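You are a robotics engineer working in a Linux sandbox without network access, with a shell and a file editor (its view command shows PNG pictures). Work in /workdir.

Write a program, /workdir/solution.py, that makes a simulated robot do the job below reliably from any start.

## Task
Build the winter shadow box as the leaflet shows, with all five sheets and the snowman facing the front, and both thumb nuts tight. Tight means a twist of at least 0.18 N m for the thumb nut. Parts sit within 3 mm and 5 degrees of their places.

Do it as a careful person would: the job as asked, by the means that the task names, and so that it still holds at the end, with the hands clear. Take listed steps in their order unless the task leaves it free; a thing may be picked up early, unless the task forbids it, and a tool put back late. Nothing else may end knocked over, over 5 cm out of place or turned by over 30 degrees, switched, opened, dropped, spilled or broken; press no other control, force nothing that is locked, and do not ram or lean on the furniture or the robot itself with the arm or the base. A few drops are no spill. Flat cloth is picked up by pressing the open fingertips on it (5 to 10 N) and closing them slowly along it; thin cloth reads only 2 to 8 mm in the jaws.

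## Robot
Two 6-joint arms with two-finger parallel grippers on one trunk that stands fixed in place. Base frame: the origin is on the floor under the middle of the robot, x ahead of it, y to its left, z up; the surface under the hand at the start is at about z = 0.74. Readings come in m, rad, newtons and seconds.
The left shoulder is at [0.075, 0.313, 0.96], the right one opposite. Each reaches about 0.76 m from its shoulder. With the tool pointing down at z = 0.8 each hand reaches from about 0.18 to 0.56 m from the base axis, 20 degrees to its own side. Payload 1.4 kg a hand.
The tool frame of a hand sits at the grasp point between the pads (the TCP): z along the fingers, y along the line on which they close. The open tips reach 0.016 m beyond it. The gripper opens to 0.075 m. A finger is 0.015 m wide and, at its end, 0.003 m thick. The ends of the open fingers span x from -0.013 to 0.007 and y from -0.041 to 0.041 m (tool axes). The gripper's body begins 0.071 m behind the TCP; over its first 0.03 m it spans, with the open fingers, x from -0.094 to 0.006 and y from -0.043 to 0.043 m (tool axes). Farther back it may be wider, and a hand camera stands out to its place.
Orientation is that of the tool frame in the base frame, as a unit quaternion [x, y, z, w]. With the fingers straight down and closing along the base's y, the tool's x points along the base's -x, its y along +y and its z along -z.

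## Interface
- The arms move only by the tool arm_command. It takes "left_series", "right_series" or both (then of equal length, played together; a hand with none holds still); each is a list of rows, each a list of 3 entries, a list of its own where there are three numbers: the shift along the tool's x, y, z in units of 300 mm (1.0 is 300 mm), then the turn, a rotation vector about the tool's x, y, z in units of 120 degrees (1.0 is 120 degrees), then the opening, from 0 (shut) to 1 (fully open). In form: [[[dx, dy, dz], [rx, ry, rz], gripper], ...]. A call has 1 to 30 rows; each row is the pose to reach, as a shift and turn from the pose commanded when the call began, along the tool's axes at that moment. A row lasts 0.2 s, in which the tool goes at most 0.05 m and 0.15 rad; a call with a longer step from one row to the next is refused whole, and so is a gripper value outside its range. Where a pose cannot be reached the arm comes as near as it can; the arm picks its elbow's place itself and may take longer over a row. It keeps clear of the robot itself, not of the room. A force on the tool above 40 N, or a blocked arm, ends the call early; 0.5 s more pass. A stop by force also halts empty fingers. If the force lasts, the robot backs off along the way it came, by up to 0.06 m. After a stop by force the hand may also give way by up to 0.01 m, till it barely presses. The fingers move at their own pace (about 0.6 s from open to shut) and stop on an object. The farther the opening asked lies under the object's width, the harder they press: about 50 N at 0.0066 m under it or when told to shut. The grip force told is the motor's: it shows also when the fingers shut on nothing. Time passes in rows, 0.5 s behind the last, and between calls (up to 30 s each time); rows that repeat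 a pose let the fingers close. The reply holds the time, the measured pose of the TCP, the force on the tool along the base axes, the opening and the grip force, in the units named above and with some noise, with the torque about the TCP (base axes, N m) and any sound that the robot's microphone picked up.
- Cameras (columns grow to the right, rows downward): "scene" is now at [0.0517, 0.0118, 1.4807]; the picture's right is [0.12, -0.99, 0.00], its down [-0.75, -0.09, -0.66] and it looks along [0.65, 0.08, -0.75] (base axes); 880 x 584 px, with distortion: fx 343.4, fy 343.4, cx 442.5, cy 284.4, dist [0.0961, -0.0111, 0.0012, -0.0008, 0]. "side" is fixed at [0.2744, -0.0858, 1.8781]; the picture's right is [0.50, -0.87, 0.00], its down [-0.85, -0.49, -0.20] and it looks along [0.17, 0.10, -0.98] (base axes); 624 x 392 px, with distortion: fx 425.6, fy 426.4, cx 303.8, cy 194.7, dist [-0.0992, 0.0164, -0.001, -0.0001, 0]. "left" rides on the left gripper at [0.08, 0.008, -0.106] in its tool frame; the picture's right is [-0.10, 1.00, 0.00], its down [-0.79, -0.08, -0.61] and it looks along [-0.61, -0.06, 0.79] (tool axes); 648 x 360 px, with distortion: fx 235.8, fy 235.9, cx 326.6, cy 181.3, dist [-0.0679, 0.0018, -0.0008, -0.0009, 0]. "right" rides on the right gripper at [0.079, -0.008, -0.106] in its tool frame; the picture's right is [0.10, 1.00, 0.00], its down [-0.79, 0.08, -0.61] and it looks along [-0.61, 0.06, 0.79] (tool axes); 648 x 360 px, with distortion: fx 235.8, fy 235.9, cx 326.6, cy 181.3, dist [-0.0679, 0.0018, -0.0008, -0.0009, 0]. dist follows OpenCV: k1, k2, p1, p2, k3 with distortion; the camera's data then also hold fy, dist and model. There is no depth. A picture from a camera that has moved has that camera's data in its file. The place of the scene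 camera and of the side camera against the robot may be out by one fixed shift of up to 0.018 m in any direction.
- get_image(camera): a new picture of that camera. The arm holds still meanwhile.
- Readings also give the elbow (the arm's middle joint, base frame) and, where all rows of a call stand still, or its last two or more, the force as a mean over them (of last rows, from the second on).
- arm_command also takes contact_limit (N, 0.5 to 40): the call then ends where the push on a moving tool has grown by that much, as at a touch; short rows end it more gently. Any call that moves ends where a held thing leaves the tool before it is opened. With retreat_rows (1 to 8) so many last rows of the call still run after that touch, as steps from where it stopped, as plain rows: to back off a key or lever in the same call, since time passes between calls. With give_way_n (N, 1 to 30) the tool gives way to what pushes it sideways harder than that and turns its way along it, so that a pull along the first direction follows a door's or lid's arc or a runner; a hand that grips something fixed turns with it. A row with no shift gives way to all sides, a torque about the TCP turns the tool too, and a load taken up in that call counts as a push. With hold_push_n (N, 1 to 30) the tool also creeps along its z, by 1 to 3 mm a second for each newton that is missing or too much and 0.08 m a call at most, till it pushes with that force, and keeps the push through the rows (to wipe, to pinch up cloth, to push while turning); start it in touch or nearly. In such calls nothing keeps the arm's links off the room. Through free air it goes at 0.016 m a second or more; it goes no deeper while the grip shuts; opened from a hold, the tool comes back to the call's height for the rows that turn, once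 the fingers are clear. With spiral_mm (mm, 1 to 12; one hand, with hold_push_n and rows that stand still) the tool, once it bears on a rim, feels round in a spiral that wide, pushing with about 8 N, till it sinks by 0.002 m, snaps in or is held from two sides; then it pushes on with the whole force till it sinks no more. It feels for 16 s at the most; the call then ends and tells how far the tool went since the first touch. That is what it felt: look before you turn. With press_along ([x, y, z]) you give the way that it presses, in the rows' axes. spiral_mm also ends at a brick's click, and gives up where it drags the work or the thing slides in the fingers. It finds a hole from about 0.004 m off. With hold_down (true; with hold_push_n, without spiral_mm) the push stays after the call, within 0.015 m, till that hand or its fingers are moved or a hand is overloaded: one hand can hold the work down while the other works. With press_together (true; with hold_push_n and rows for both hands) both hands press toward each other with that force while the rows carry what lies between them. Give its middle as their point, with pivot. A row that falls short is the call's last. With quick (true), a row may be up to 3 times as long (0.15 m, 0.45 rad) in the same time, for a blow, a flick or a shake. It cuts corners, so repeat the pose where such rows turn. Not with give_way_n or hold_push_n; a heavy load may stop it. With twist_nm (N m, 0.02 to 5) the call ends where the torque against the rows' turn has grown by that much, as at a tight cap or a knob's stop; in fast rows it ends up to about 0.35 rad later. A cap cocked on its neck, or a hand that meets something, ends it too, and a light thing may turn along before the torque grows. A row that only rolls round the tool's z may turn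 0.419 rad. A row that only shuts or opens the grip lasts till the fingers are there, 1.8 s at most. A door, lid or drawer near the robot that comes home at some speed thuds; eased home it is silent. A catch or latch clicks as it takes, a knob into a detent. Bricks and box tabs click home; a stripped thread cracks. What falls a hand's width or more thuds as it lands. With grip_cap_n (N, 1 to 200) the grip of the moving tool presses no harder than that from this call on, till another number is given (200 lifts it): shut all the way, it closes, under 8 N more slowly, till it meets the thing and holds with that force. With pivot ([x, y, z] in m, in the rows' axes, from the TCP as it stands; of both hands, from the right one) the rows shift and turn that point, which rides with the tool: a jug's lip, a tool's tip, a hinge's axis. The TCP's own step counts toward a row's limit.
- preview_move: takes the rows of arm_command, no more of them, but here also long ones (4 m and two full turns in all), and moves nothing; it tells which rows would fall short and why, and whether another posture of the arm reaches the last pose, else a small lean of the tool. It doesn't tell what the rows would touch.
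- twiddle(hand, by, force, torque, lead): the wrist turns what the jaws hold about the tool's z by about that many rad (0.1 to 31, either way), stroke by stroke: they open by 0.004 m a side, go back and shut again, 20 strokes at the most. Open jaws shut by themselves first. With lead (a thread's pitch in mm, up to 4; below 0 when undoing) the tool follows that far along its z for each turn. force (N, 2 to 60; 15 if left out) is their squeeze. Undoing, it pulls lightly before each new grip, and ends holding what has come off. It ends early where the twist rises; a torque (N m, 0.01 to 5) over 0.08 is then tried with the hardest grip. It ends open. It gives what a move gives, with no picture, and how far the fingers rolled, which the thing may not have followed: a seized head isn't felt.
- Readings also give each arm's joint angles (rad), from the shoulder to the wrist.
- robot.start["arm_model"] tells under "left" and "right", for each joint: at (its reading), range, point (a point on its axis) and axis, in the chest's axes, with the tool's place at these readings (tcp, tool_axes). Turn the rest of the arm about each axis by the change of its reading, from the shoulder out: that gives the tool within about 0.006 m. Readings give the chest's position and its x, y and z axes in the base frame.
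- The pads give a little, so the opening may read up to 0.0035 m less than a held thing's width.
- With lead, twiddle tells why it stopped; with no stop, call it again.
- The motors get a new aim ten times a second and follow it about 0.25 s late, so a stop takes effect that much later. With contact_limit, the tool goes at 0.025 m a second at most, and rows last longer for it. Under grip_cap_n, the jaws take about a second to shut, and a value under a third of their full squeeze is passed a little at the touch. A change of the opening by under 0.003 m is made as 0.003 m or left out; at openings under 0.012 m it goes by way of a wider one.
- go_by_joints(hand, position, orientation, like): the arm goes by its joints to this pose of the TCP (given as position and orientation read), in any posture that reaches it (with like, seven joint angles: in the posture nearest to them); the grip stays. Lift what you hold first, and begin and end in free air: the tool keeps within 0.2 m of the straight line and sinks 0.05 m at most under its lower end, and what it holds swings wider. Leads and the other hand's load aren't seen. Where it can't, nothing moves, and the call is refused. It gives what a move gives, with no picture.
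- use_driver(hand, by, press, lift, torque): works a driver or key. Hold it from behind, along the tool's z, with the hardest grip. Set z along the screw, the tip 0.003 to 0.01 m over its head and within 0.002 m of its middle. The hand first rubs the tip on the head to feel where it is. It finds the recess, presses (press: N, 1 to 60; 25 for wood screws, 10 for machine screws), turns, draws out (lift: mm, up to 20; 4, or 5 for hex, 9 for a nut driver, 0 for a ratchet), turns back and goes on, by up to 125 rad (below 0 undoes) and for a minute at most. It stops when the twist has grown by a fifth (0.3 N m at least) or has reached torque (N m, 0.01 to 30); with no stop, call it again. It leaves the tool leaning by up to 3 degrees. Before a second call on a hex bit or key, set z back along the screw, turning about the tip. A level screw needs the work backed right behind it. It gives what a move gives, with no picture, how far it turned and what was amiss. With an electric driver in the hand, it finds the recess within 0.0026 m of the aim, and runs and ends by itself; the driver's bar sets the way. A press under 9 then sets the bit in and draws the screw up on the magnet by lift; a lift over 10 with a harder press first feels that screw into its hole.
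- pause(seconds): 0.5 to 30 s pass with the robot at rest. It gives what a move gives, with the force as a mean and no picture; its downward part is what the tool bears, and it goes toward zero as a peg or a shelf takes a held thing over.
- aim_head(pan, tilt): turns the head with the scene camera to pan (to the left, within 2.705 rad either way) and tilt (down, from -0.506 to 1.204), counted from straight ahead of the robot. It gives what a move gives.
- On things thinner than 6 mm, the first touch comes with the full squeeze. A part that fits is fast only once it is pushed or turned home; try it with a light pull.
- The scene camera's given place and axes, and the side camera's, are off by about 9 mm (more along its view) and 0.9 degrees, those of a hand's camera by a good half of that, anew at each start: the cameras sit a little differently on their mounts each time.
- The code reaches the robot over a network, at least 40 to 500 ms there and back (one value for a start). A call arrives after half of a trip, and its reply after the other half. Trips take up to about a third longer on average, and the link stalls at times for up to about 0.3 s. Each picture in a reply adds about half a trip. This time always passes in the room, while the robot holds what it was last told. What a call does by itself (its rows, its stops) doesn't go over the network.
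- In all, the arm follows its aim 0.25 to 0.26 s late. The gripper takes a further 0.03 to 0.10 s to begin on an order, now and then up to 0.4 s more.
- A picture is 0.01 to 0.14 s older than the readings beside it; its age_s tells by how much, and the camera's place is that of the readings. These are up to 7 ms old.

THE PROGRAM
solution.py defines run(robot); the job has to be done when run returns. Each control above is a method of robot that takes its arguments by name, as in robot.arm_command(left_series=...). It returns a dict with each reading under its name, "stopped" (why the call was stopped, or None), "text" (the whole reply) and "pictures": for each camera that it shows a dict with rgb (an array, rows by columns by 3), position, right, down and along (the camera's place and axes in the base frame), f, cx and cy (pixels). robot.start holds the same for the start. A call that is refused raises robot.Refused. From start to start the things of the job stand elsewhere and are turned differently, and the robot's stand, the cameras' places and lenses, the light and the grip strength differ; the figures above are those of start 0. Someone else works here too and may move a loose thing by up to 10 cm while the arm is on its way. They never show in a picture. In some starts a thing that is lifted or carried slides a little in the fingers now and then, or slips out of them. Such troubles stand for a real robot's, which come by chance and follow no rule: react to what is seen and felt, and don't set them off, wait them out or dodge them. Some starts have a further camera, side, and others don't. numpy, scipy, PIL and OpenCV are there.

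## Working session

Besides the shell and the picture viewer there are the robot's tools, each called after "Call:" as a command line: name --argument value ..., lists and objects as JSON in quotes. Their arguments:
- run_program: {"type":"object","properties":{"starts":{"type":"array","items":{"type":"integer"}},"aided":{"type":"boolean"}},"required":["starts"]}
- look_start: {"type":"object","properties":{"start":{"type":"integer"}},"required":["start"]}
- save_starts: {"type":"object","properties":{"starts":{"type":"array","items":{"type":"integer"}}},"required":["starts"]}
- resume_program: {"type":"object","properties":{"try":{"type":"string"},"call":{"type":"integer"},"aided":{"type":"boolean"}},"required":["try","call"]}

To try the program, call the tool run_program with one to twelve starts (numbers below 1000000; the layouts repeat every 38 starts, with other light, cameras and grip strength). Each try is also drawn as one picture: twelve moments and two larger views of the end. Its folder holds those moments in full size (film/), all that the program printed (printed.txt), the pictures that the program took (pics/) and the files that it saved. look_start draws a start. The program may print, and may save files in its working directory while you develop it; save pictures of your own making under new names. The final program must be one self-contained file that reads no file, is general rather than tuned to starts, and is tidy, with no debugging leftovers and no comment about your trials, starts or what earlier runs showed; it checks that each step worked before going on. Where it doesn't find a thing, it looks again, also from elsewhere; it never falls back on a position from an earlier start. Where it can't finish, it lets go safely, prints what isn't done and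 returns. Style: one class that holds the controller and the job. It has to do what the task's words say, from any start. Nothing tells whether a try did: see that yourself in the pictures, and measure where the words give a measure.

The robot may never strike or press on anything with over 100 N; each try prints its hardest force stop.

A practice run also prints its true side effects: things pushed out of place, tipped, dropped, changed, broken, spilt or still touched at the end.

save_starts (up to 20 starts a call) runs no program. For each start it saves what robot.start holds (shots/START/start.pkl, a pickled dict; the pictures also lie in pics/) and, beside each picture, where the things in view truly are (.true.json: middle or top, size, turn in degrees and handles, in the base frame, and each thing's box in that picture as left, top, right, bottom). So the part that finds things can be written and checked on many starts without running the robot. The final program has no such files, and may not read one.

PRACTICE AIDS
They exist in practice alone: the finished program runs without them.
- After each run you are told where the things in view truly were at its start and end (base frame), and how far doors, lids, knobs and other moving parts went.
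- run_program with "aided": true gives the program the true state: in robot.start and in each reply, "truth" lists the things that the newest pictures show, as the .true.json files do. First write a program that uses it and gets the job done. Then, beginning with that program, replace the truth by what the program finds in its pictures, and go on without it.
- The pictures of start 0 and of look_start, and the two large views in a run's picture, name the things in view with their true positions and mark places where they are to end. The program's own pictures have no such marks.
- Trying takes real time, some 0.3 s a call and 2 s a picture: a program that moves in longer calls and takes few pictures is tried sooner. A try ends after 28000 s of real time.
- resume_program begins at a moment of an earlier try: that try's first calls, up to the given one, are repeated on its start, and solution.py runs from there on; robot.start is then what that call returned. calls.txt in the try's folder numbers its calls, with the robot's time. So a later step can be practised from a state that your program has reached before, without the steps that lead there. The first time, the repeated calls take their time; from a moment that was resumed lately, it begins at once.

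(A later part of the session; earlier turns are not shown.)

```bash
cd /workdir && cat src/a_head.py src/b_model.py
```

```text
"""Builds the winter shadow box with two soft arms, by camera and kinematics alone.

All poses are 4 x 4 matrices in the base frame. Lengths are in metres, except in tables that are scaled by MM.
"""
import functools
import itertools
import math
from types import SimpleNamespace

import cv2
import numpy as np
from scipy.spatial.transform import Rotation

MM = 1e-3
DEG = math.pi / 180


# ---------------------------------------------------------------- poses

def rotv(vector):
    return cv2.Rodrigues(np.asarray(vector, float))[0]


def logm(R):
    return Rotation.from_matrix(R).as_rotvec()


def rx(a):
    c, s = math.cos(a), math.sin(a)
    return np.array([[1, 0, 0], [0, c, -s], [0, s, c]])


def ry(a):
    c, s = math.cos(a), math.sin(a)
    return np.array([[c, 0, s], [0, 1, 0], [-s, 0, c]])


def rz(a):
    c, s = math.cos(a), math.sin(a)
    return np.array([[c, -s, 0], [s, c, 0], [0, 0, 1]])


def pose(p=(0, 0, 0), R=None):
    T = np.eye(4)
    T[:3, 3] = p
    if R is not None:
        T[:3, :3] = R
    return T


def inv(T):
    return pose(-T[:3, :3].T @ T[:3, 3], T[:3, :3].T)


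def apply(T, points):
    return np.asarray(points) @ T[:3, :3].T + T[:3, 3]


def twist(v):
    """The pose made of a shift v[:3] and a rotation vector v[3:]."""
    return pose(v[:3], rotv(v[3:]))


def untwist(T):
    return np.r_[T[:3, 3], logm(T[:3, :3])]


def shifted(T, dx=0.0, dy=0.0, dz=0.0):
    return pose((dx, dy, dz)) @ T


def heading(T, axis=0):
    return math.atan2(T[1, axis], T[0, axis])


def wrap(angle):
    return (angle + math.pi) % (2 * math.pi) - math.pi


def unit(v):
    return v / (np.linalg.norm(v, axis=-1, keepdims=True) + 1e-12)


def aim(yaw=0.0, pitch=0.0):
    """Tool axes with the camera behind the fingers as seen along yaw, the fingers leaning ahead by pitch."""
    return rz(yaw) @ ry(math.pi - pitch)


def between(A, B, step=0.02, turn=0.08):
    """Poses on the straight way from A to B, without A."""
    shift, spin = B[:3, 3] - A[:3, 3], logm(A[:3, :3].T @ B[:3, :3])
    n = max(1, math.ceil(np.linalg.norm(shift) / step), math.ceil(np.linalg.norm(spin) / turn))
    return [pose(A[:3, 3] + shift * k / n, A[:3, :3] @ rotv(spin * k / n)) for k in range(1, n + 1)]


# ---------------------------------------------------------------- the arms

SIDE = {"left": 1.0, "right": -1.0}
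OTHER = {"left": "right", "right": "left"}
SHOULDER = np.array([0.06, 0.3, 0.96])
OUTSET, UPPER, FORE, ELBOW_SET, LINK, HAND, CRANK = 0.0204, 0.264, 0.2523, 0.2402, 0.0739, 0.1663, 0.0445
Q_LOW = np.array([-2.58, -1.53, 0.30, -1.535, 0.04, -2.059])
Q_HIGH = np.array([3.0, 2.059, 3.05, 1.535, 3.10, 2.059])
LAG = np.array([[7, 18, 12, 13, 11, 10], [7, 20, 16, 15, 11, 10]]) * 1e-3
PLAY = np.array([3, 2, 1, 1, 1, 1]) * 1e-3
STIFFNESS = np.array([80, 80, 80, 10, 10, 10.0])
GIVE = np.array([0, 0.9, 0.5, 7, 7, 0]) * 1e-3
LEVERS = np.array([0.45, 0.45, 0.35, 0.25, 0.18, 0.1])
JAW = 0.075


def skeleton(hand, q):
    """The tool pose, and a point on each joint's axis with that axis."""
    s = SIDE[hand]
    base = rz(-s * q[0])
    slopes = q[1], q[1] + q[2] - ELBOW_SET, q[1] + q[2] + q[3]
    points = [SHOULDER * [1, s, 1]]
    points.append(points[0] + OUTSET * base[:, 0])
    for length, slope in zip((UPPER, FORE, LINK), slopes):
        points.append(points[-1] + length * (base @ [math.sin(slope), 0, math.cos(slope)]))
    points.append(points[-1])
    wrist = base @ ry(slopes[2])
    R = wrist @ rx(-s * (q[4] - math.pi / 2)) @ rz(-s * q[5])
    axes = [-s * base[:, 2], base[:, 1], base[:, 1], base[:, 1], -s * wrist[:, 0], -s * R[:, 2]]
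    return pose(points[-1] + R @ [CRANK, 0, HAND], R), np.array(points), np.array(axes)


def sag(hand, q):
    """How far the arm's own weight bends each joint beyond its motor."""
    T, points, axes = skeleton(hand, q)
    masses = [(1, points[1:3].mean(0), 1.0), (2, points[2:4].mean(0), 1.0), (3, points[4], 0.5),
              (5, apply(T, (-0.03, 0, -0.1)), 0.9)]
    return GIVE * sum(np.cross(at - points, [0, 0, -9.8 * mass]) * axes * (np.arange(6) <= link)[:, None]
                      for link, at, mass in masses).sum(1)


def forward(hand, q):
    return skeleton(hand, q)[0]


def jacobian(T, points, axes):
    """How a pose T shifts and turns, in its own axes, for a turn about each of the axes."""
    return np.vstack([(np.cross(axes, T[:3, 3] - points) @ T[:3, :3]).T, (axes @ T[:3, :3]).T])


def inverse(hand, T):
    """Joint angles for a tool pose; out of reach, the elbow's angle comes out beyond its range."""
    s, R = SIDE[hand], T[:3, :3]
    w = T[:3, 3] - R @ [CRANK, 0, HAND] - SHOULDER * [1, s, 1]
    swing = math.atan2(w[1], w[0])
    M = rz(-swing) @ R
    slope = math.atan2(-M[0, 2], -M[2, 2]) + math.pi
    r, z = math.hypot(w[0], w[1]) - OUTSET - LINK * math.sin(slope), w[2] - LINK * math.cos(slope)
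    c = (r * r + z * z - UPPER ** 2 - FORE ** 2) / (2 * UPPER * FORE)
    bend = math.acos(max(-1.0, min(1.0, c)))
    lift = math.atan2(r, z) - math.atan2(FORE * math.sin(bend), UPPER + FORE * math.cos(bend))
    elbow = bend + ELBOW_SET - max(0.0, c - 1.0)
    return np.array([-s * swing, lift, elbow, slope - lift - elbow,
                     math.pi / 2 + s * math.asin(max(-1.0, min(1.0, M[1, 2]))), -s * math.atan2(M[1, 0], M[1, 1])])


def sharpened(hand, q, T, weights):
    """Joint angles near q that agree with a reading of the tool's pose; weights tell how much finer that is."""
    here, points, axes = skeleton(hand, q)
    weights = np.repeat(weights, 3)
    rows = np.vstack([jacobian(here, points, axes) * weights[:, None], np.eye(6)])
    return q + np.linalg.lstsq(rows, np.r_[untwist(inv(here) @ T) * weights, np.zeros(6)], rcond=None)[0]


def slack(q):
    """The least room that a joint has left in its range; a stretched elbow counts by the reach left."""
    bend = q[2] - ELBOW_SET
    return float(min((q - Q_LOW).min(), (Q_HIGH - q).min(), 1.5 * (0.96 - math.cos(max(bend, 0.0)) + min(bend, 0.0))))


def length(*stops):
    """Roughly how far the hand moves along a chain of joint angles."""
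    return float(np.linalg.norm(np.diff(stops, axis=0) * LEVERS, axis=1).sum())


def hand_blocks(hand, opening):
    """The hand as blocks of eight corners each, in the tool frame."""
    def block(near, far):
        return np.array([(x, y, z) for z, xs, ys in (near, far) for x in xs for y in ys], float) * MM

    half, side = opening / MM / 2, 8 * SIDE[hand]
    levels = [(16, -9, 2.6), (-10, -31, 7.5), (-40, -58, 20), (-55, -94, 26), (-72, -94, 26)]
    blocks = []
    for s in (1, -1):
        cuts = [(z, (x, 6), (s * half, s * (half + thick))) for z, x, thick in levels]
        blocks += [block(a, b) for a, b in zip(cuts, cuts[1:])]
    for z0, z1, xs, ys in ((-60, -101, (-94, 6), (-43, 43)), (-101, -200, (-78, -11), (-33, 33)),
                           (-108, -120, (-11, 75), (side - 6, side + 6)),
                           (-99, -133, (72, 105), (side - 13, side + 13))):
        blocks.append(block((z0, xs, ys), (z1, xs, ys)))
    return blocks


def spread(block, gap=0.012):
    """Points that cover the faces of a block."""
    cube = block.reshape(2, 2, 2, 3)
    counts = [math.ceil(np.linalg.norm(np.diff(cube, axis=k), axis=-1).max() / gap) + 1 for k in range(3)]
    blends = [np.c_[1 - t, t] for t in (np.linspace(0, 1, n) for n in counts)]
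    points = np.einsum("ai,bj,ck,ijkx->abcx", *blends, cube)
    outside = np.ones(counts, bool)
    outside[1:-1, 1:-1, 1:-1] = False
    return points[outside]


@functools.lru_cache(maxsize=None)
def hand_points(hand, opening_mm):
    """Points on the hand, and the room that each should be given."""
    points = np.vstack([spread(block, 0.007 if block[0, 2] > 0 else 0.016)
                        for block in hand_blocks(hand, opening_mm * MM)])
    points = points[np.unique((points * 1e4).round(), axis=0, return_index=True)[1]]
    return points, np.clip(-0.06 * points[:, 2], 0, 0.005)


def distance(points, room, solids):
    """The least gap between some points, each with its room round it, and some solids."""
    frames, low, high = (np.array(column) for column in zip(*solids))
    local = np.einsum("sni,sij->snj", points - frames[:, None, :3, 3], frames[:, :3, :3], optimize=True)
    out = np.maximum(low[:, None] - local, local - high[:, None])
    return float((np.linalg.norm(np.maximum(out, 0), axis=-1) + np.minimum(out.max(-1), 0) - room).min())


def near(points, solids, margin):
    """Those solids that may come within margin of the points."""
    frames, low, high = (np.array(column) for column in zip(*solids))
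    middle = np.einsum("sij,sj->si", frames[:, :3, :3], (low + high) / 2) + frames[:, :3, 3]
    half = np.einsum("sij,sj->si", np.abs(frames[:, :3, :3]), (high - low) / 2) + margin
    close = ((middle - half < points.max(0)) & (middle + half > points.min(0))).all(1)
    return list(itertools.compress(solids, close))


def solid_points(solids, gap=0.012):
    return np.vstack([apply(frame, spread(np.array(list(itertools.product(*zip(low, high)))), gap))
                      for frame, low, high in solids])


def eased(count):
    """Shares of a way, up to all of it, that start and end gently."""
    t = np.arange(1, count + 1) / count
    return t - 0.7 * np.sin(2 * math.pi * t) / (2 * math.pi)

# ---------------------------------------------------------------- the kit
# The box frame has its origin on the table under the middle of the shadow box, x to its back and y to its left.
# An outline is an array of rows: a point, the edge's direction there, and the way it must face to be seen.
# A solid is a box given as (pose, low corner, high corner).

BOARD_LOW, BOARD_HIGH = np.array([-116, -360, 0]) * MM, np.array([144, 360, 9]) * MM
BOARD_TOP, FLOOR_TOP, RING_TOP, WALL_TOP, ROOF_TOP, STUD_TOP = np.array([9, 21, 27.7, 123, 131, 141.5]) * MM
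THREAD_TOP, THREAD_PITCH = 136.5 * MM, 1 * MM
PERCH = THREAD_TOP - ROOF_TOP
WALL_MIDDLE, WALL_FRONT = 75.7 * MM, -32 * MM
STUDS = np.array([[20, 78.3], [20, -78.3]]) * MM
RINGS = {"snowman": np.array([-54, 40]) * MM, "fir": np.array([-54, -45]) * MM}
SLOTS = {"night sky": 60 * MM, "village": 40 * MM, "fir wood": 20 * MM, "snowdrift": 0.0, "front arch": -20 * MM}
RAILS_X, RAILS_Y = (np.arange(5) * 45 - 76) * MM, 235 * MM
RAILS = [pose((x, RAILS_Y, BOARD_TOP)) for x in RAILS_X]
SHEET_COLOURS = dict(zip(SLOTS, ("blue", "purple", "green", "white", "red")))


def solid(low, high, T=None, scale=MM):
    return np.eye(4) if T is None else T, np.minimum(low, high) * scale, np.maximum(low, high) * scale


def moved_solids(T, solids):
    return [(T @ frame, low, high) for frame, low, high in solids]


def moved(T, outline):
    return np.hstack([apply(T, outline[:, :3]), outline[:, 3:6] @ T[:3, :3].T, outline[:, 6:] @ T[:3, :3].T])


def line(a, b, count, facing=(0, 0, 0), scale=MM):
    a, b = np.array(a) * scale, np.array(b) * scale
    points = a + (b - a) * ((np.arange(count) + 0.5) / count)[:, None]
    return np.hstack([points, np.tile(np.r_[unit(b - a), facing], (count, 1))])


def circle(centre, radius, count, facing=0):
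    a = np.arange(count) * 2 * math.pi / count
    out = np.c_[np.cos(a), np.sin(a), 0 * a]
    return np.hstack([np.array(centre) + radius * out, np.cross([0, 0, 1], out), facing * out])


def frame_model():
    """Outline and solids of the shadow box's frame."""
    edges = [line((-74, -90, 21), (-74, 90, 21), 24), line((73.5, -60, 21), (73.5, 60, 21), 16)]
    solids = [solid((-74, -90, 9), (74, 90, 21))]
    for s in (1, -1):
        solids += [solid((-32, s * 73.5, 21), (72, s * 87, 123)), solid((-31, s * 64.5, 21), (71, s * 73.5, 122.5))]
        edges += [line((-74, s * 90, 21), (-40, s * 90, 21), 5), line((-32, s * 87, 123), (72, s * 87, 123), 20)]
        for x, tooth in ((-32, -31), (72, 71)):
            edges += [line((x, s * 87, 21), (x, s * 87, 123), 18), line((x, s * 74, 123), (x, s * 87, 123), 3),
                      line((tooth, s * 64.5, 21), (tooth, s * 64.5, 111), 14)]
        for x in (slot / MM for slot in SLOTS.values()):
            edges.append(line((x - 3, s * 73.5, 123), (x + 3, s * 73.5, 123), 2))
            for e in (1, -1):
                edges += [line((x + e * 2.17, s * 64.5, 24), (x + e * 2.17, s * 64.5, 105), 10, (0, -s, 0)),
                          line((x + e * 4.2, s * 66.5, 123), (x + e * 4.2, s * 71.5, 123), 2)]
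            if x < 50:
                edges.append(line((x + 6.2, s * 64.5, 123), (x + 13.8, s * 64.5, 123), 3))
    for x, y in RINGS.values():
        edges += [circle((x, y, RING_TOP), 17.2 * MM, 24), circle((x, y, RING_TOP), 13.55 * MM, 20)]
    return np.vstack(edges), solids


def board_model():
    """Outline and solids of the board, with its rails and the blocks at the frame's corners."""
    edges = [line((x, -360, 9), (x, 360, 9), 60) for x in (-115.8, 143.6)]
    edges += [line((-116, y, 9), (144, y, 9), 24) for y in (-360, 360)]
    solids = [solid(BOARD_LOW, BOARD_HIGH, scale=1)]
    solids += [solid((x * 52, y * 68, 9), (x * 82.5, y * 98.5, 17)) for x in (1, -1) for y in (1, -1)]
    for x in RAILS_X / MM:
        edges += [line((x - 8.3, 175, z), (x - 8.3, 295, z), 10) for z in (9, 22)]
        solids.append(solid((x - 8.3, 174.5, 9), (x + 8.3, 295.5, 22)))
    return np.vstack(edges), solids


FRAME_OUTLINE, FRAME_SOLIDS = frame_model()
BOARD_OUTLINE, BOARD_SOLIDS = board_model()
ROOF_PLACE = solid((-36, -92, 123), (76, 92, 131))
BODY = [solid((-200, -500, 0), (182, 500, 860)), solid((-200, -500, 0), (160, 500, 905)),
        solid((-50, 215, 0), (145, 385, 1000)), solid((-50, -215, 0), (145, -385, 1000))]


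def finger_outline(opening):
    """The fingers' outline as their own hand's camera sees it."""
    edges = []
    for s in (1, -1):
        def at(x, thick, z):
            return np.array([x, s * (opening / MM / 2 + thick), z])

        tip, heel = at(5.6, 2.56, 15.8), at(-8.1, 0, 16)
        kink = at(5.07, 7.49, -10)
        for a, b, count in ((tip, kink, 12), (kink, at(5.55, 23.65, -50), 16), (heel, at(-46.6, 1.83, -30), 14),
                            (at(6, 0, 16), heel, 5), (tip, at(5.6, 0, 15.8), 3)):
            edges.append(line(a + 0.18 * (b - a), b - 0.12 * (b - a), count))
    return np.vstack(edges)


def ball(centre, radius, low, high, colour):
    angles = np.linspace(*np.arcsin(np.clip((np.array([low, high]) - centre) / radius, -1, 1)), 9)[:-1]
    return [(radius * math.cos(a), centre + radius * math.sin(a), colour) for a in angles]


def band(radii, heights, lean=0.0, count=16):
    """Points on circles about z, each with a surface normal that leans up from the level by lean."""
    rings = [circle((0, 0, z * MM), r * MM, count, 1) for r, z in np.broadcast(radii, heights)]
    points = np.vstack(rings)
    return np.c_[points[:, :3], points[:, 6:8] * math.cos(lean), np.full(len(points), math.sin(lean))]


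def turned_part(profile, **facts):
    """A solid of revolution about z, from rows of radius, height and the colour of the way to the next row."""
    rim = np.array([row[:2] for row in profile], float) * MM
    normals, colours = unit(np.diff(rim, axis=0)[:, ::-1] * [1, -1]), [row[2] for row in profile]
    levels = np.arange(rim[0, 1] + 0.5 * MM, rim[-1, 1], 1.5 * MM)
    radii = np.interp(levels, rim[:, 1], rim[:, 0])

    def hidden(points, eye):
        way = (eye - points)[:, None]
        along = (levels - points[:, 2:]) / (way[..., 2] + 1e-9)
        passing = np.linalg.norm(points[:, None, :2] + along[..., None] * way[..., :2], axis=-1)
        return ((along > 0) & (passing < radii - 0.35 * MM)).any(1)

    def outline(eye):
        bearing, out = math.atan2(eye[1], eye[0]), math.hypot(eye[0], eye[1])
        rows = [np.zeros((0, 9))]
        for k, (a, b, (nr, nz)) in enumerate(zip(rim, rim[1:], normals)):
            cosine = (nr * a[0] - nz * (eye[2] - a[1])) / (nr * out + 1e-12)
            for angle in (math.acos(cosine), -math.acos(cosine)) if abs(cosine) < 1 else ():
                ends = [rz(bearing + angle) @ [r, 0, z] for r, z in (a, b)]
                rows.append(line(*ends, max(1, round(np.linalg.norm(b - a) / (2 * MM))), scale=1))
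            if k:
                ring = circle((0, 0, a[1]), a[0], max(6, round(a[0] / (0.4 * MM))))
                radial = ring[:, :2] @ eye[:2] / max(a[0], 1e-6) - a[0]
                below, above = (n[0] * radial + n[1] * (eye[2] - a[1]) > 0 for n in normals[k - 1:k + 1])
                rows.append(ring[(below | above) if colours[k - 1] != colours[k] else below != above])
        rows = np.vstack(rows)
        return rows[~hidden(rows[:, :3], eye)]

    radius, height = rim.max(0)
    step = np.linspace(rim[0, 1], height, 1 + math.ceil((height - rim[0, 1]) / 0.02))
    widths = [radii[(levels > a) & (levels < b)].max() for a, b in zip(step, step[1:])]
    return SimpleNamespace(
        outline=outline, hidden=hidden, own=[], sheet=False, radius=radius, height=height, **facts,
        solids=[solid((-w, -w, a), (w, w, b), scale=1) for w, a, b in zip(widths, step, step[1:])])


def brick_outline(x, y, low, high, count):
    corners = [(-x, -y), (x, -y), (x, y), (-x, y)]
    return np.vstack([line((*a, z0), (*(a if z0 != z1 else b), z1), count if z0 == z1 else 2)
                      for a, b in zip(corners, corners[1:] + corners[:1])
                      for z0, z1 in ((low, low), (high, high), (low, high))])


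def square_part(outline, solids, **facts):
    return SimpleNamespace(outline=outline, own=solids, solids=solids, lying=None, **facts)


def sheet_part(corners):
    """A sheet whose window or picture has its edges along a chain of corners, given by y and z."""
    rim = brick_outline(2, 70, 0, 100, 16)
    picture = np.vstack([line((0, *a), (0, *b), max(1, round(math.dist(a, b) / 6)))
                         for a, b in zip(corners, corners[1:])])

    def outline(eye):
        face = moved(pose((math.copysign(2 * MM, eye[0]), 0, 0)), picture)
        return np.vstack([rim, face]) if abs(unit(eye)[0]) > 0.3 else rim

    return square_part(outline, [solid((-2, -70, 0), (2, 70, 100))], sheet=True, waist=94 * MM, width=4 * MM)


# A part's paint tells where each colour shows on it; its first colour is the one to look for.
# Its waist is the height of the place to grip, and its width the size across that place.
# A figure may lie on its side, with the given tilt of its axis and height of its origin.
STUD = turned_part([(2.9, 123, "steel")] + ball(138.6, 2.9, 138.6, 141.5, "steel") + [(0, 141.5, "steel")])
SNOWMAN = turned_part(
    [(0, 0, "pink"), (12.6, 0, "pink"), (12.6, 7.2, "pink")] + ball(19, 13, 7.2, 30.6, "white")
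    + ball(38.2, 9.5, 30.6, 45.9, "white")
    + [(5.5, 45.9, "black"), (10, 45.9, "black"), (10, 48.1, "black"), (7.5, 48.1, "teal"), (7.5, 51, "teal"),
       (6.5, 51, "black"), (6.5, 59, "black"), (0, 59, "black")],
    paint={"pink": np.vstack([band(12.6, [1.5, 5]), band(8, 0, -math.pi / 2)]),
           "white": np.vstack([band(12.5, [17, 23], 0.2), band(9, 37)]),
           "black": np.vstack([band(6.5, [53, 57]), band(4, 59, math.pi / 2)])},
    waist=19 * MM, width=26 * MM, lying=(95.5 * DEG, 14.8 * MM))
FIR = turned_part(
    [(0, 0, "yellow"), (12.8, 0, "yellow"), (12.8, 7, "yellow"), (3.5, 7, "brown"), (3.5, 13, "green"),
     (14.4, 13, "green"), (14.4, 21.1, "green"), (8.9, 28.4, "green"), (11.4, 28.4, "green"), (11.4, 36.2, "green"),
     (6.9, 42, "green"), (8.1, 42, "green"), (0, 61, "green")],
    paint={"green": np.vstack([band(14, [15, 20]), band([10.5, 11, 6.5, 3], [25, 33, 44, 52], 0.4)]),
           "yellow": np.vstack([band(12.6, [1.5, 5], -0.7), band(8, 0, -math.pi / 2)])},
    waist=18 * MM, width=28.5 * MM, lying=(101 * DEG, 18.2 * MM))
NUT = turned_part(
    [(0, 0, "brass"), (6.2, 0, "brass"), (6.2, 3.9, "brass"), (12.5, 3.9, "brass"), (12.5, 12.8, "face"),
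     (2.9, 12.8, "hole"), (0, 12.8, "hole")],
    paint={"yellow": np.vstack([band([6, 11], 13, math.pi / 2), band(12.7, [6, 11])]),
           "not yellow": band(19, 8, math.pi / 2)},
    waist=9 * MM, width=25.6 * MM, lying=None)
ROOF_OUTLINE = np.vstack([brick_outline(56, 92, 0, 8, 16), brick_outline(9, 17.2, 8, 30, 5)]
                         + [circle(np.array([0, y, 8]) * MM, 3.7 * MM, 10) for y in (-78, 78)])
ROOF = square_part(
    lambda eye: ROOF_OUTLINE, [solid((-56, -92, 0), (56, 92, 8)), solid((-9, -17.2, 8), (9, 17.2, 30))],
    paint={"red": np.vstack([band([3, 8], 30, math.pi / 2), band(9, [14, 24])]),
           "white": band([42, 52], 8, math.pi / 2)},
    sheet=False, waist=21 * MM)
WINDOW = [(58, 24), (58, 88), (-58, 88), (-58, 24)]
ARCH = [(58, 15), (58, 66), (37, 86), (-37, 86), (-58, 66), (-58, 15), (58, 15)]
MOON = [(-31 + 9.5 * math.cos(a), 72 + 9.5 * math.sin(a)) for a in np.arange(13) * 30 * DEG]
NOSE = np.array([(r, 0, 38) for r in (10.5, 11.5, 12.5, 13.5)]) * MM
BUTTONS_AND_EYES = np.array([(12.6, 0, 15.7), (12.5, 0, 23.2), (8.6, 3.4, 41.2), (8.6, -3.4, 41.2)]) * MM
FIGURES, NUTS = ("snowman", "fir"), ("first nut", "second nut")
PARTS = {"snowman": SNOWMAN, "fir": FIR, "roof": ROOF, **dict.fromkeys(NUTS, NUT),
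         **{name: sheet_part(edges) for name, edges in zip(SLOTS, (MOON, WINDOW, WINDOW, WINDOW, ARCH))}}


# The poses against the box in which each part is in its place.
SEATS = {**{name: [pose((x, y, FLOOR_TOP), rz(math.pi))] for name, (x, y) in RINGS.items()},
         **{name: [pose((x, 0, FLOOR_TOP))] for name, x in SLOTS.items()},
         "roof": [pose((STUDS[0, 0], 0, WALL_TOP), rz(turn)) for turn in (0, math.pi)],
         **{name: [pose((x, y, ROOF_TOP))] for name, (x, y) in zip(NUTS, STUDS)}}


def patch(xs, ys, z):
    return np.array([(x * MM, y * MM, z * MM, 0, 0, 1) for x in xs for y in ys])


BOX_PAINT = {"wood": np.vstack([patch([-108, -96], range(-350, 351, 50), 9), patch([-80, -40, 0], [-350, 350], 9)]),
             "not wood": np.vstack([patch([-126, -140], range(-350, 351, 50), 0),
                                    patch([-80, -40, 0], [-372, 372], 0)]),
             "white": patch([-66, -20, 20, 60], [-15, 15], 21)}


def box_outline(eye, roof):
    """The outline of the frame with its studs, and of the roof if that has a pose."""
    studs = [moved(pose((x, y, 0)), STUD.outline(eye - [x, y, 0])[::2]) for x, y in STUDS]
    return np.vstack([FRAME_OUTLINE, *studs, *([] if roof is None else [moved(roof, ROOF_OUTLINE)] * 2)])


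def lies(T):
    return T[2, 2] < 0.7


def closest_twin(part, T, other):
    """Of the poses that look like T, the one that is turned most like the other."""
    turns = (0, math.pi) if part.own else np.arange(360) * DEG
    return T @ pose(R=max((rz(a) for a in turns), key=lambda R: np.sum(T[:3, :3] @ R * other[:3, :3])))
```

```bash
cd /workdir && cat src/c_vision.py src/d_colour.py src/f_look.py
```

```text
# ---------------------------------------------------------------- pictures

def make_view(picture):
    left, _, right = np.linalg.svd(np.array([picture["right"], picture["down"], picture["along"]], float).T)
    rgb = np.asarray(picture["rgb"])
    return SimpleNamespace(
        rgb=rgb, soft=cv2.GaussianBlur(np.sqrt(rgb.astype(np.float32) + 12), (0, 0), 0.6),
        pose=pose(picture["position"], left @ right), size=np.array(rgb.shape[1::-1]),
        focus=np.array([picture["f"], picture.get("fy", picture["f"])]),
        centre=np.array([picture["cx"], picture["cy"]]), dist=picture.get("dist", [0] * 5),
        covered=np.zeros(rgb.shape[:2], np.uint8))


def to_pixels(view, seen):
    """Pixels of points that are given in the camera's axes."""
    depth = np.maximum(seen[..., 2], 1e-3)
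    x, y = np.clip(seen[..., 0] / depth, -2, 2), np.clip(seen[..., 1] / depth, -2, 2)
    k1, k2, p1, p2, k3 = view.dist
    r2 = np.minimum(x * x + y * y, 4.2)
    k = 1 + r2 * (k1 + r2 * (k2 + r2 * k3))
    return np.stack([x * k + 2 * p1 * x * y + p2 * (r2 + 2 * x * x),
                     y * k + p1 * (r2 + 2 * y * y) + 2 * p2 * x * y], -1) * view.focus + view.centre


def project(view, points):
    return to_pixels(view, apply(inv(view.pose), points))


def rays(view, pixels):
    """Base-frame directions through the pixels."""
    pixels = np.asarray(pixels, float)
    seen = np.concatenate([(pixels - view.centre) / view.focus, np.ones_like(pixels[..., :1])], -1)
    for _ in range(20):
        seen[..., :2] += (pixels - to_pixels(view, seen)) / view.focus
    return unit(seen @ view.pose[:3, :3].T)


def at_height(view, pixels, z):
    way = rays(view, pixels)
    return view.pose[:3, 3] + way * (z - view.pose[2, 3]) / np.minimum(way[..., 2:], -1e-3)


def lookup(view, image, pixels):
    """Nearest-pixel values of a map; zero outside the picture."""
    index = np.rint(pixels).astype(int)
    inside = ((index >= 0) & (index < view.size)).all(-1)
    index = np.clip(index, 0, view.size - 1)
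    return image[index[..., 1], index[..., 0]] * inside


def in_sight(view, points, solids=()):
    """Which points lie in the picture, hidden neither by the robot nor by one of the solids."""
    seen = apply(inv(view.pose), points)
    pixels = to_pixels(view, seen)
    good = (seen[:, 2] > 0.02) & (np.abs(seen[:, :2]) < 1.8 * seen[:, 2:]).all(1)
    good &= ((pixels > 3) & (pixels < view.size - 4)).all(1) & (lookup(view, view.covered, pixels) == 0)
    for frame, low, high in solids:
        back = inv(frame)
        start = apply(back, points)
        way = apply(back, view.pose[:3, 3]) - start + 1e-12
        a, b = (low + 3e-4 - start) / way, (high - 3e-4 - start) / way
        enter, leave = np.minimum(a, b).max(1), np.maximum(a, b).min(1)
        good &= ~((enter < leave) & (leave > 0) & (enter < 1))
    return good


def cover(view, points, margin):
    """Marks the convex body with these corners as blocking the view."""
    seen = apply(inv(view.pose), points)
    seen = seen[seen[:, 2] > 0.005]
    if len(seen) > 2:
        hull = cv2.convexHull(np.rint(to_pixels(view, seen)).astype(np.int32))
        cv2.fillConvexPoly(view.covered, hull, 1)
        cv2.polylines(view.covered, [hull], True, 1, 2 * margin)


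def visible(view, outline, solids):
    """The rows of an outline that show, with their pixels and the edges' normals in the picture."""
    facing = ((view.pose[:3, 3] - outline[:, :3]) * outline[:, 6:]).sum(1) >= 0
    outline = outline[facing & in_sight(view, outline[:, :3], solids)]
    pixels = project(view, outline[:, :3])
    along = unit(project(view, outline[:, :3] + 1e-3 * outline[:, 3:6]) - pixels)
    return outline[:, :3], pixels, along[:, ::-1] * [1, -1]


def probe(view, pixels, normals, reach):
    """Distance along each normal to the likeliest edge within reach, and the weight that edge deserves."""
    steps = np.arange(-reach - 1, reach + 1.01, 0.5)
    profile = 0
    for aside in (-1, 0, 1):
        at = (pixels + aside * normals[:, ::-1] * [1, -1])[:, None] + normals[:, None] * steps[:, None]
        profile = profile + cv2.remap(view.soft, at.astype(np.float32), None, cv2.INTER_LINEAR,
                                      borderMode=cv2.BORDER_REPLICATE) / 3
    slope = np.linalg.norm(profile[:, 2:] - profile[:, :-2], axis=-1)
    before, middle, after, steps = slope[:, :-2], slope[:, 1:-1], slope[:, 2:], steps[2:-2]
    merit = ((middle > before) & (middle >= after)) * np.minimum(middle, 0.8) * np.exp(-1.4 * (steps / reach) ** 2)
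    best = np.arange(len(pixels)), merit.argmax(1)
    bend = np.minimum(before[best] - 2 * middle[best] + after[best], -1e-6)
    offsets = steps[best[1]] + np.clip(0.25 * (before[best] - after[best]) / bend, -0.5, 0.5)
    return offsets, np.clip((middle[best] - 0.08) / 0.25, 0, 1) * (merit[best] > 0)


def fit_pose(views, outline_of, start, spread_of_start, solids=(), own=(), reaches=(6, 4, 3, 2, 2)):
    """Fits a rigid thing to the edges in some views.

    outline_of(eye) gives its outline for a viewpoint in its own frame, own are its solids, and spread_of_start
    tells how far it may be from the start pose along and about its own axes.
    """
    T, prior = start, np.diag(1 / np.square(spread_of_start))
    found = SimpleNamespace(pose=start, match=0.0, count=0, information=np.zeros((6, 6)))
    for reach in reaches:
        rows = []
        for view in views:
            outline = moved(T, outline_of(apply(inv(T), view.pose[:3, 3])))
            points, pixels, normals = visible(view, outline, list(solids) + moved_solids(T, own))
            if len(points):
                pull = np.stack([((project(view, points + 1e-5 * axis) - pixels) * normals).sum(1) / 1e-5
                                 for axis in T[:3, :3].T], 1)
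                rows.append(np.c_[pull, np.cross(apply(inv(T), points), pull), *probe(view, pixels, normals, reach)])
        if not rows:
            return found
        rows = np.vstack(rows)
        J, offsets, strength = rows[:, :6], rows[:, 6], rows[:, 7]
        step, home = np.zeros(6), untwist(inv(T) @ start)
        for _ in range(6):
            miss = offsets - J @ step
            weights = strength / (1 + (4 * miss / reach) ** 2) ** 2
            information = J.T @ (J * weights[:, None])
            step = np.linalg.solve(information + prior, J.T @ (weights * offsets) + prior @ home)
        T = T @ twist(step)
        found = SimpleNamespace(pose=T, match=float(np.mean((np.abs(miss) < 0.8) & (strength > 0.1))),
                                count=len(J), information=information)
    return found


def edge_maps(view):
    """For eight directions of the normal, how much each pixel stands out as an edge."""
    soft = cv2.GaussianBlur(view.soft, (0, 0), 0.8)
    gx, gy = cv2.Sobel(soft, -1, 1, 0) / 8, cv2.Sobel(soft, -1, 0, 1) / 8
    maps = []
    for a in np.arange(8) * math.pi / 8:
        c, s = np.float32(math.cos(a)), np.float32(math.sin(a))
        edge = np.linalg.norm(gx * c + gy * s, axis=2) - 1.5 * np.linalg.norm(gy * c - gx * s, axis=2)
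        edge = cv2.dilate(np.clip(edge, 0, 0.3) * (view.covered == 0), np.ones((3, 3), np.uint8))
        maps.append(cv2.GaussianBlur(edge, (0, 0), 1.5) - 0.7 * cv2.GaussianBlur(edge, (0, 0), 8))
    return np.array(maps)


def edge_scores(view, maps, seen, normals):
    """The mean edge merit of each of several placings of the same outline points, given in the camera's axes."""
    bins = np.rint(np.arctan2(normals[:, 1], normals[:, 0]) * 8 / math.pi).astype(int) % 8
    pixels = to_pixels(view, seen)
    return sum(lookup(view, maps[k], pixels[:, bins == k]).sum(1) for k in range(8)) / max(1, len(bins))


def swings(view, outline, solids, span):
    """The few turns about the camera, of up to span, that bring an outline best onto the picture's edges."""
    points, _, normals = visible(view, outline, solids)
    across = np.arange(-span, span + 1e-6, 3 / view.focus[0])
    turns = np.array(list(itertools.product(across, across, np.linspace(-0.7, 0.7, 9) * span)))
    seen = np.einsum("nj,kij->kni", apply(inv(view.pose), points[::2]), Rotation.from_rotvec(turns).as_matrix())
    scores, best = edge_scores(view, edge_maps(view), seen, normals[::2]), []
    for _ in range(3):
        turn = turns[scores.argmax()]
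        scores[np.linalg.norm((turns - turn) * [1, 1, 0.4], axis=1) < 5 / view.focus[0]] = -np.inf
        best.append(view.pose @ pose(R=rotv(turn)) @ inv(view.pose))
    return best


def fit_box(view, box, solids, span=0.0, roof=None):
    """Fits the frame in a view; a search, as far round as span, goes by the board as well."""
    outline = box_outline(apply(inv(box), view.pose[:3, 3]), roof)
    if span:
        outline = np.vstack([outline, BOARD_OUTLINE])
    shifts = swings(view, moved(box, outline), solids, span) if span else [np.eye(4)]
    own = moved_solids(inv(box), solids)
    searches = [(3, 3, 2, 2, 2), (6, 6, 5, 5, 4, 4, 3, 3, 2, 2)] + [(12, 9, 7, 5, 4, 3, 2, 2)] * (span > 0)
    return max((fit_pose([view], lambda eye: outline, shift @ box, [0.02] * 3 + [0.08] * 3, own=own, reaches=reaches)
                for shift in shifts for reaches in searches), key=lambda fit: fit.match)


def ramp(value, zero, one):
    return np.clip((value - zero) / (one - zero), 0, 1)


def colour_maps(view):
    """For each of the kit's colours, how much each pixel has it."""
    red, green, blue = np.log(cv2.GaussianBlur(view.rgb.astype(np.float32), (0, 0), 0.6) + 6).transpose(2, 0, 1)
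    warm, cold, free = red - green, blue - green, view.covered == 0
    grey = free & (np.abs(warm) < 0.2) & (np.abs(cold) < 0.2)
    if grey.mean() > 0.05:
        warm, cold = warm - np.median(warm[grey]), cold - np.median(cold[grey])
    light = green - np.median(green[free])
    maps = {"pink": ramp(warm, 0.08, 0.35) * ramp(cold, -0.06, 0.1) * ramp(warm - cold, 0.8, 0.55)
            * ramp(warm - cold, -0.1, 0.05),
            "green": ramp(-warm, 0.2, 0.5) * ramp(-cold, 0.1, 0.3),
            "yellow": ramp(-cold, 0.55, 0.95) * ramp(warm, 0.6, 0.42) * ramp(warm, -0.1, 0.08),
            "red": ramp(warm - np.abs(cold), 0.5, 0.9),
            "blue": ramp(cold, 0.25, 0.5) * ramp(warm, 0.0, -0.2),
            "purple": ramp(cold, 0.3, 0.6) * ramp(warm, 0.0, 0.15),
            "white": ramp(np.hypot(warm, cold), 0.3, 0.15) * ramp(light, -0.7, 0.0),
            "black": ramp(light, -0.45, -0.95)}
    maps["wood"] = ramp(warm - cold, 0.15, 0.3) * ramp(warm - cold, 1.3, 0.9)
    maps.update({"not " + colour: 1 - maps[colour] for colour in ("yellow", "wood")})
    return {colour: (image * free).astype(np.float32) for colour, image in maps.items()}


def peaks(image, blur, least, count):
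    """The pixels of the highest hills of a map."""
    soft = cv2.GaussianBlur(image, (0, 0), blur)
    rows, columns = np.nonzero((soft == cv2.dilate(soft, np.ones((int(4 * blur) | 1,) * 2))) & (soft > least))
    return np.c_[columns, rows][np.argsort(-soft[rows, columns])[:count]].astype(float)


def paint_scores(view, maps, paint, poses):
    """How well a part's colours show at each of many poses, from 0 to 1."""
    seen, scores = inv(view.pose) @ poses, []
    for colour, dots in paint.items():
        points = np.einsum("nij,kj->nki", seen[:, :3, :3], dots[:, :3]) + seen[:, None, :3, 3]
        facing = np.maximum(-(np.einsum("nij,kj->nki", seen[:, :3, :3], dots[:, 3:]) * unit(points)).sum(-1), 0)
        shown = lookup(view, maps[colour], to_pixels(view, points))
        scores.append(((shown * facing).sum(1) + 0.3) / (facing.sum(1) + 0.6))
    return np.exp(np.mean(np.log(np.array(scores) + 0.01), 0))


def bar_colours(view, maps, name, T):
    """How much a sheet's colour shows on each third of where its top bar would be."""
    bar = apply(T, line((-2, -55, 94), (-2, 55, 94), 21)[:, :3])
    return lookup(view, maps[SHEET_COLOURS[name]], project(view, bar)).reshape(3, -1).mean(1)


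def scatter(centre, span, count, turns):
    """Poses on a level grid round a point, with each of the given rotations."""
    steps = np.linspace(-span, span, count)
    poses = np.tile(np.eye(4), (len(turns), count, count, 1, 1))
    poses[..., :3, :3] = np.array(turns)[:, None, None]
    poses[..., :3, 3] = centre + np.stack(np.broadcast_arrays(steps[:, None], steps, 0.0), -1)
    return poses.reshape(-1, 4, 4)

    # ------------------------------------------------------------ looking

    def mark_robot(self, view):
        view.covered[:] = 0
        for hand in SIDE:
            T, own = self.tool(hand), hand == view.camera
            for block in hand_blocks(hand, self.opening(hand))[:9 if own else None]:
                cover(view, apply(T, spread(block, 0.03)), 3 if own else 5)
            if not own:
                joints = apply(self.mount(hand), skeleton(hand, self.joints(hand))[1])
                cube = 0.04 * np.array(list(itertools.product((-1, 1), repeat=3)))
                for a, b in zip(joints[1:4], joints[2:5]):
                    cover(view, np.vstack([a + cube, b + cube]), 2)

    def snap(self, camera):
        """A view, taken once the arm is steady, whose pose is calibrated and in which the robot's parts are marked."""
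        for _ in range(4):
            view = make_view(self.robot.get_image(camera=camera)["pictures"][camera])
            view.camera = camera
            if camera not in SIDE:
                break
            arm, before = self.arms[camera], self.tool(camera)
            self.follow(arm, sharpened(camera, arm.q, view.pose @ inv(arm.eye), (12.0, 6.0)))
            view.pose = self.tool(camera) @ self.eye(camera)
            if np.linalg.norm(self.tool(camera)[:3, 3] - before[:3, 3]) < 0.0015:
                break
        self.mark_robot(view)
        return view

    def calibrate_eye(self, hand):
        """Finds how the camera sits on its hand, from the outline of the open fingers."""
        view, outline = self.snap(hand), finger_outline(self.opening(hand))
        view.covered[:] = 0
        tool = self.tool(hand)
        fits = [fit_pose([view], lambda eye: outline, tool @ pose(np.array(shift) * 4 * MM), [0.012] * 3 + [0.02] * 3,
                         reaches=(10, 7, 5, 3, 2, 2)) for shift in itertools.product((-1, 1), repeat=3)]
        best = max(fits, key=lambda fit: fit.match)
        if best.match < 0.8:
            return False
        seen = inv(view.pose) @ best.pose

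        def measure():
            eye, slope = self.eye(hand), np.zeros((6, len(self.state)))
            slope[:3, BLOCK[hand] + 18:BLOCK[hand] + 21] = -eye[:3, :3]
            slope[:, BLOCK[hand] + 21:BLOCK[hand] + 24] = -jacobian(np.eye(4), eye[:3, 3], eye[:3, :3].T)
            return untwist(eye @ seen), slope

        self.learn(measure, 3 * np.linalg.inv(best.information + np.eye(6)))
        return True

    def sight_box(self, view, search=False):
        """Finds the box in a view and corrects the view's pose by it; a hand's view also teaches the calibration."""
        box, solids, roof = self.box, self.solids(), self.things["roof"].pose if self.roof_known else None
        span = 0.07 if view.camera not in SIDE else 0.15 if search else 0.0
        fit = fit_box(view, box, solids, span, roof)
        if not span and fit.match < 0.74 and fit.count >= 90:
            fit = max(fit, fit_box(view, box, solids, 0.03, roof), key=lambda fit: fit.match)
        print('DBG sight', view.camera, span, round(fit.match,2), fit.count, untwist(inv(box) @ fit.pose)*1000)
        if fit.count < 90 or fit.match < (0.74 if roof is None else 0.68 if span else 0.58):
            return False
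        seen = inv(view.pose) @ fit.pose
        view.pose = box @ inv(seen)
        if view.camera in SIDE:
            def measure():
                expected, slope = self.box_in_camera(view.camera)
                return untwist(inv(expected) @ seen), slope

            self.loosen_box(0.2 * MM, 0.5e-3)
            noise = 2 * np.linalg.inv(fit.information + np.eye(6)) + np.diag([0.5 * MM] * 3 + [0.002] * 3) ** 2
            self.learn(measure, noise)
            view.pose = self.box @ inv(seen)
        return True
```

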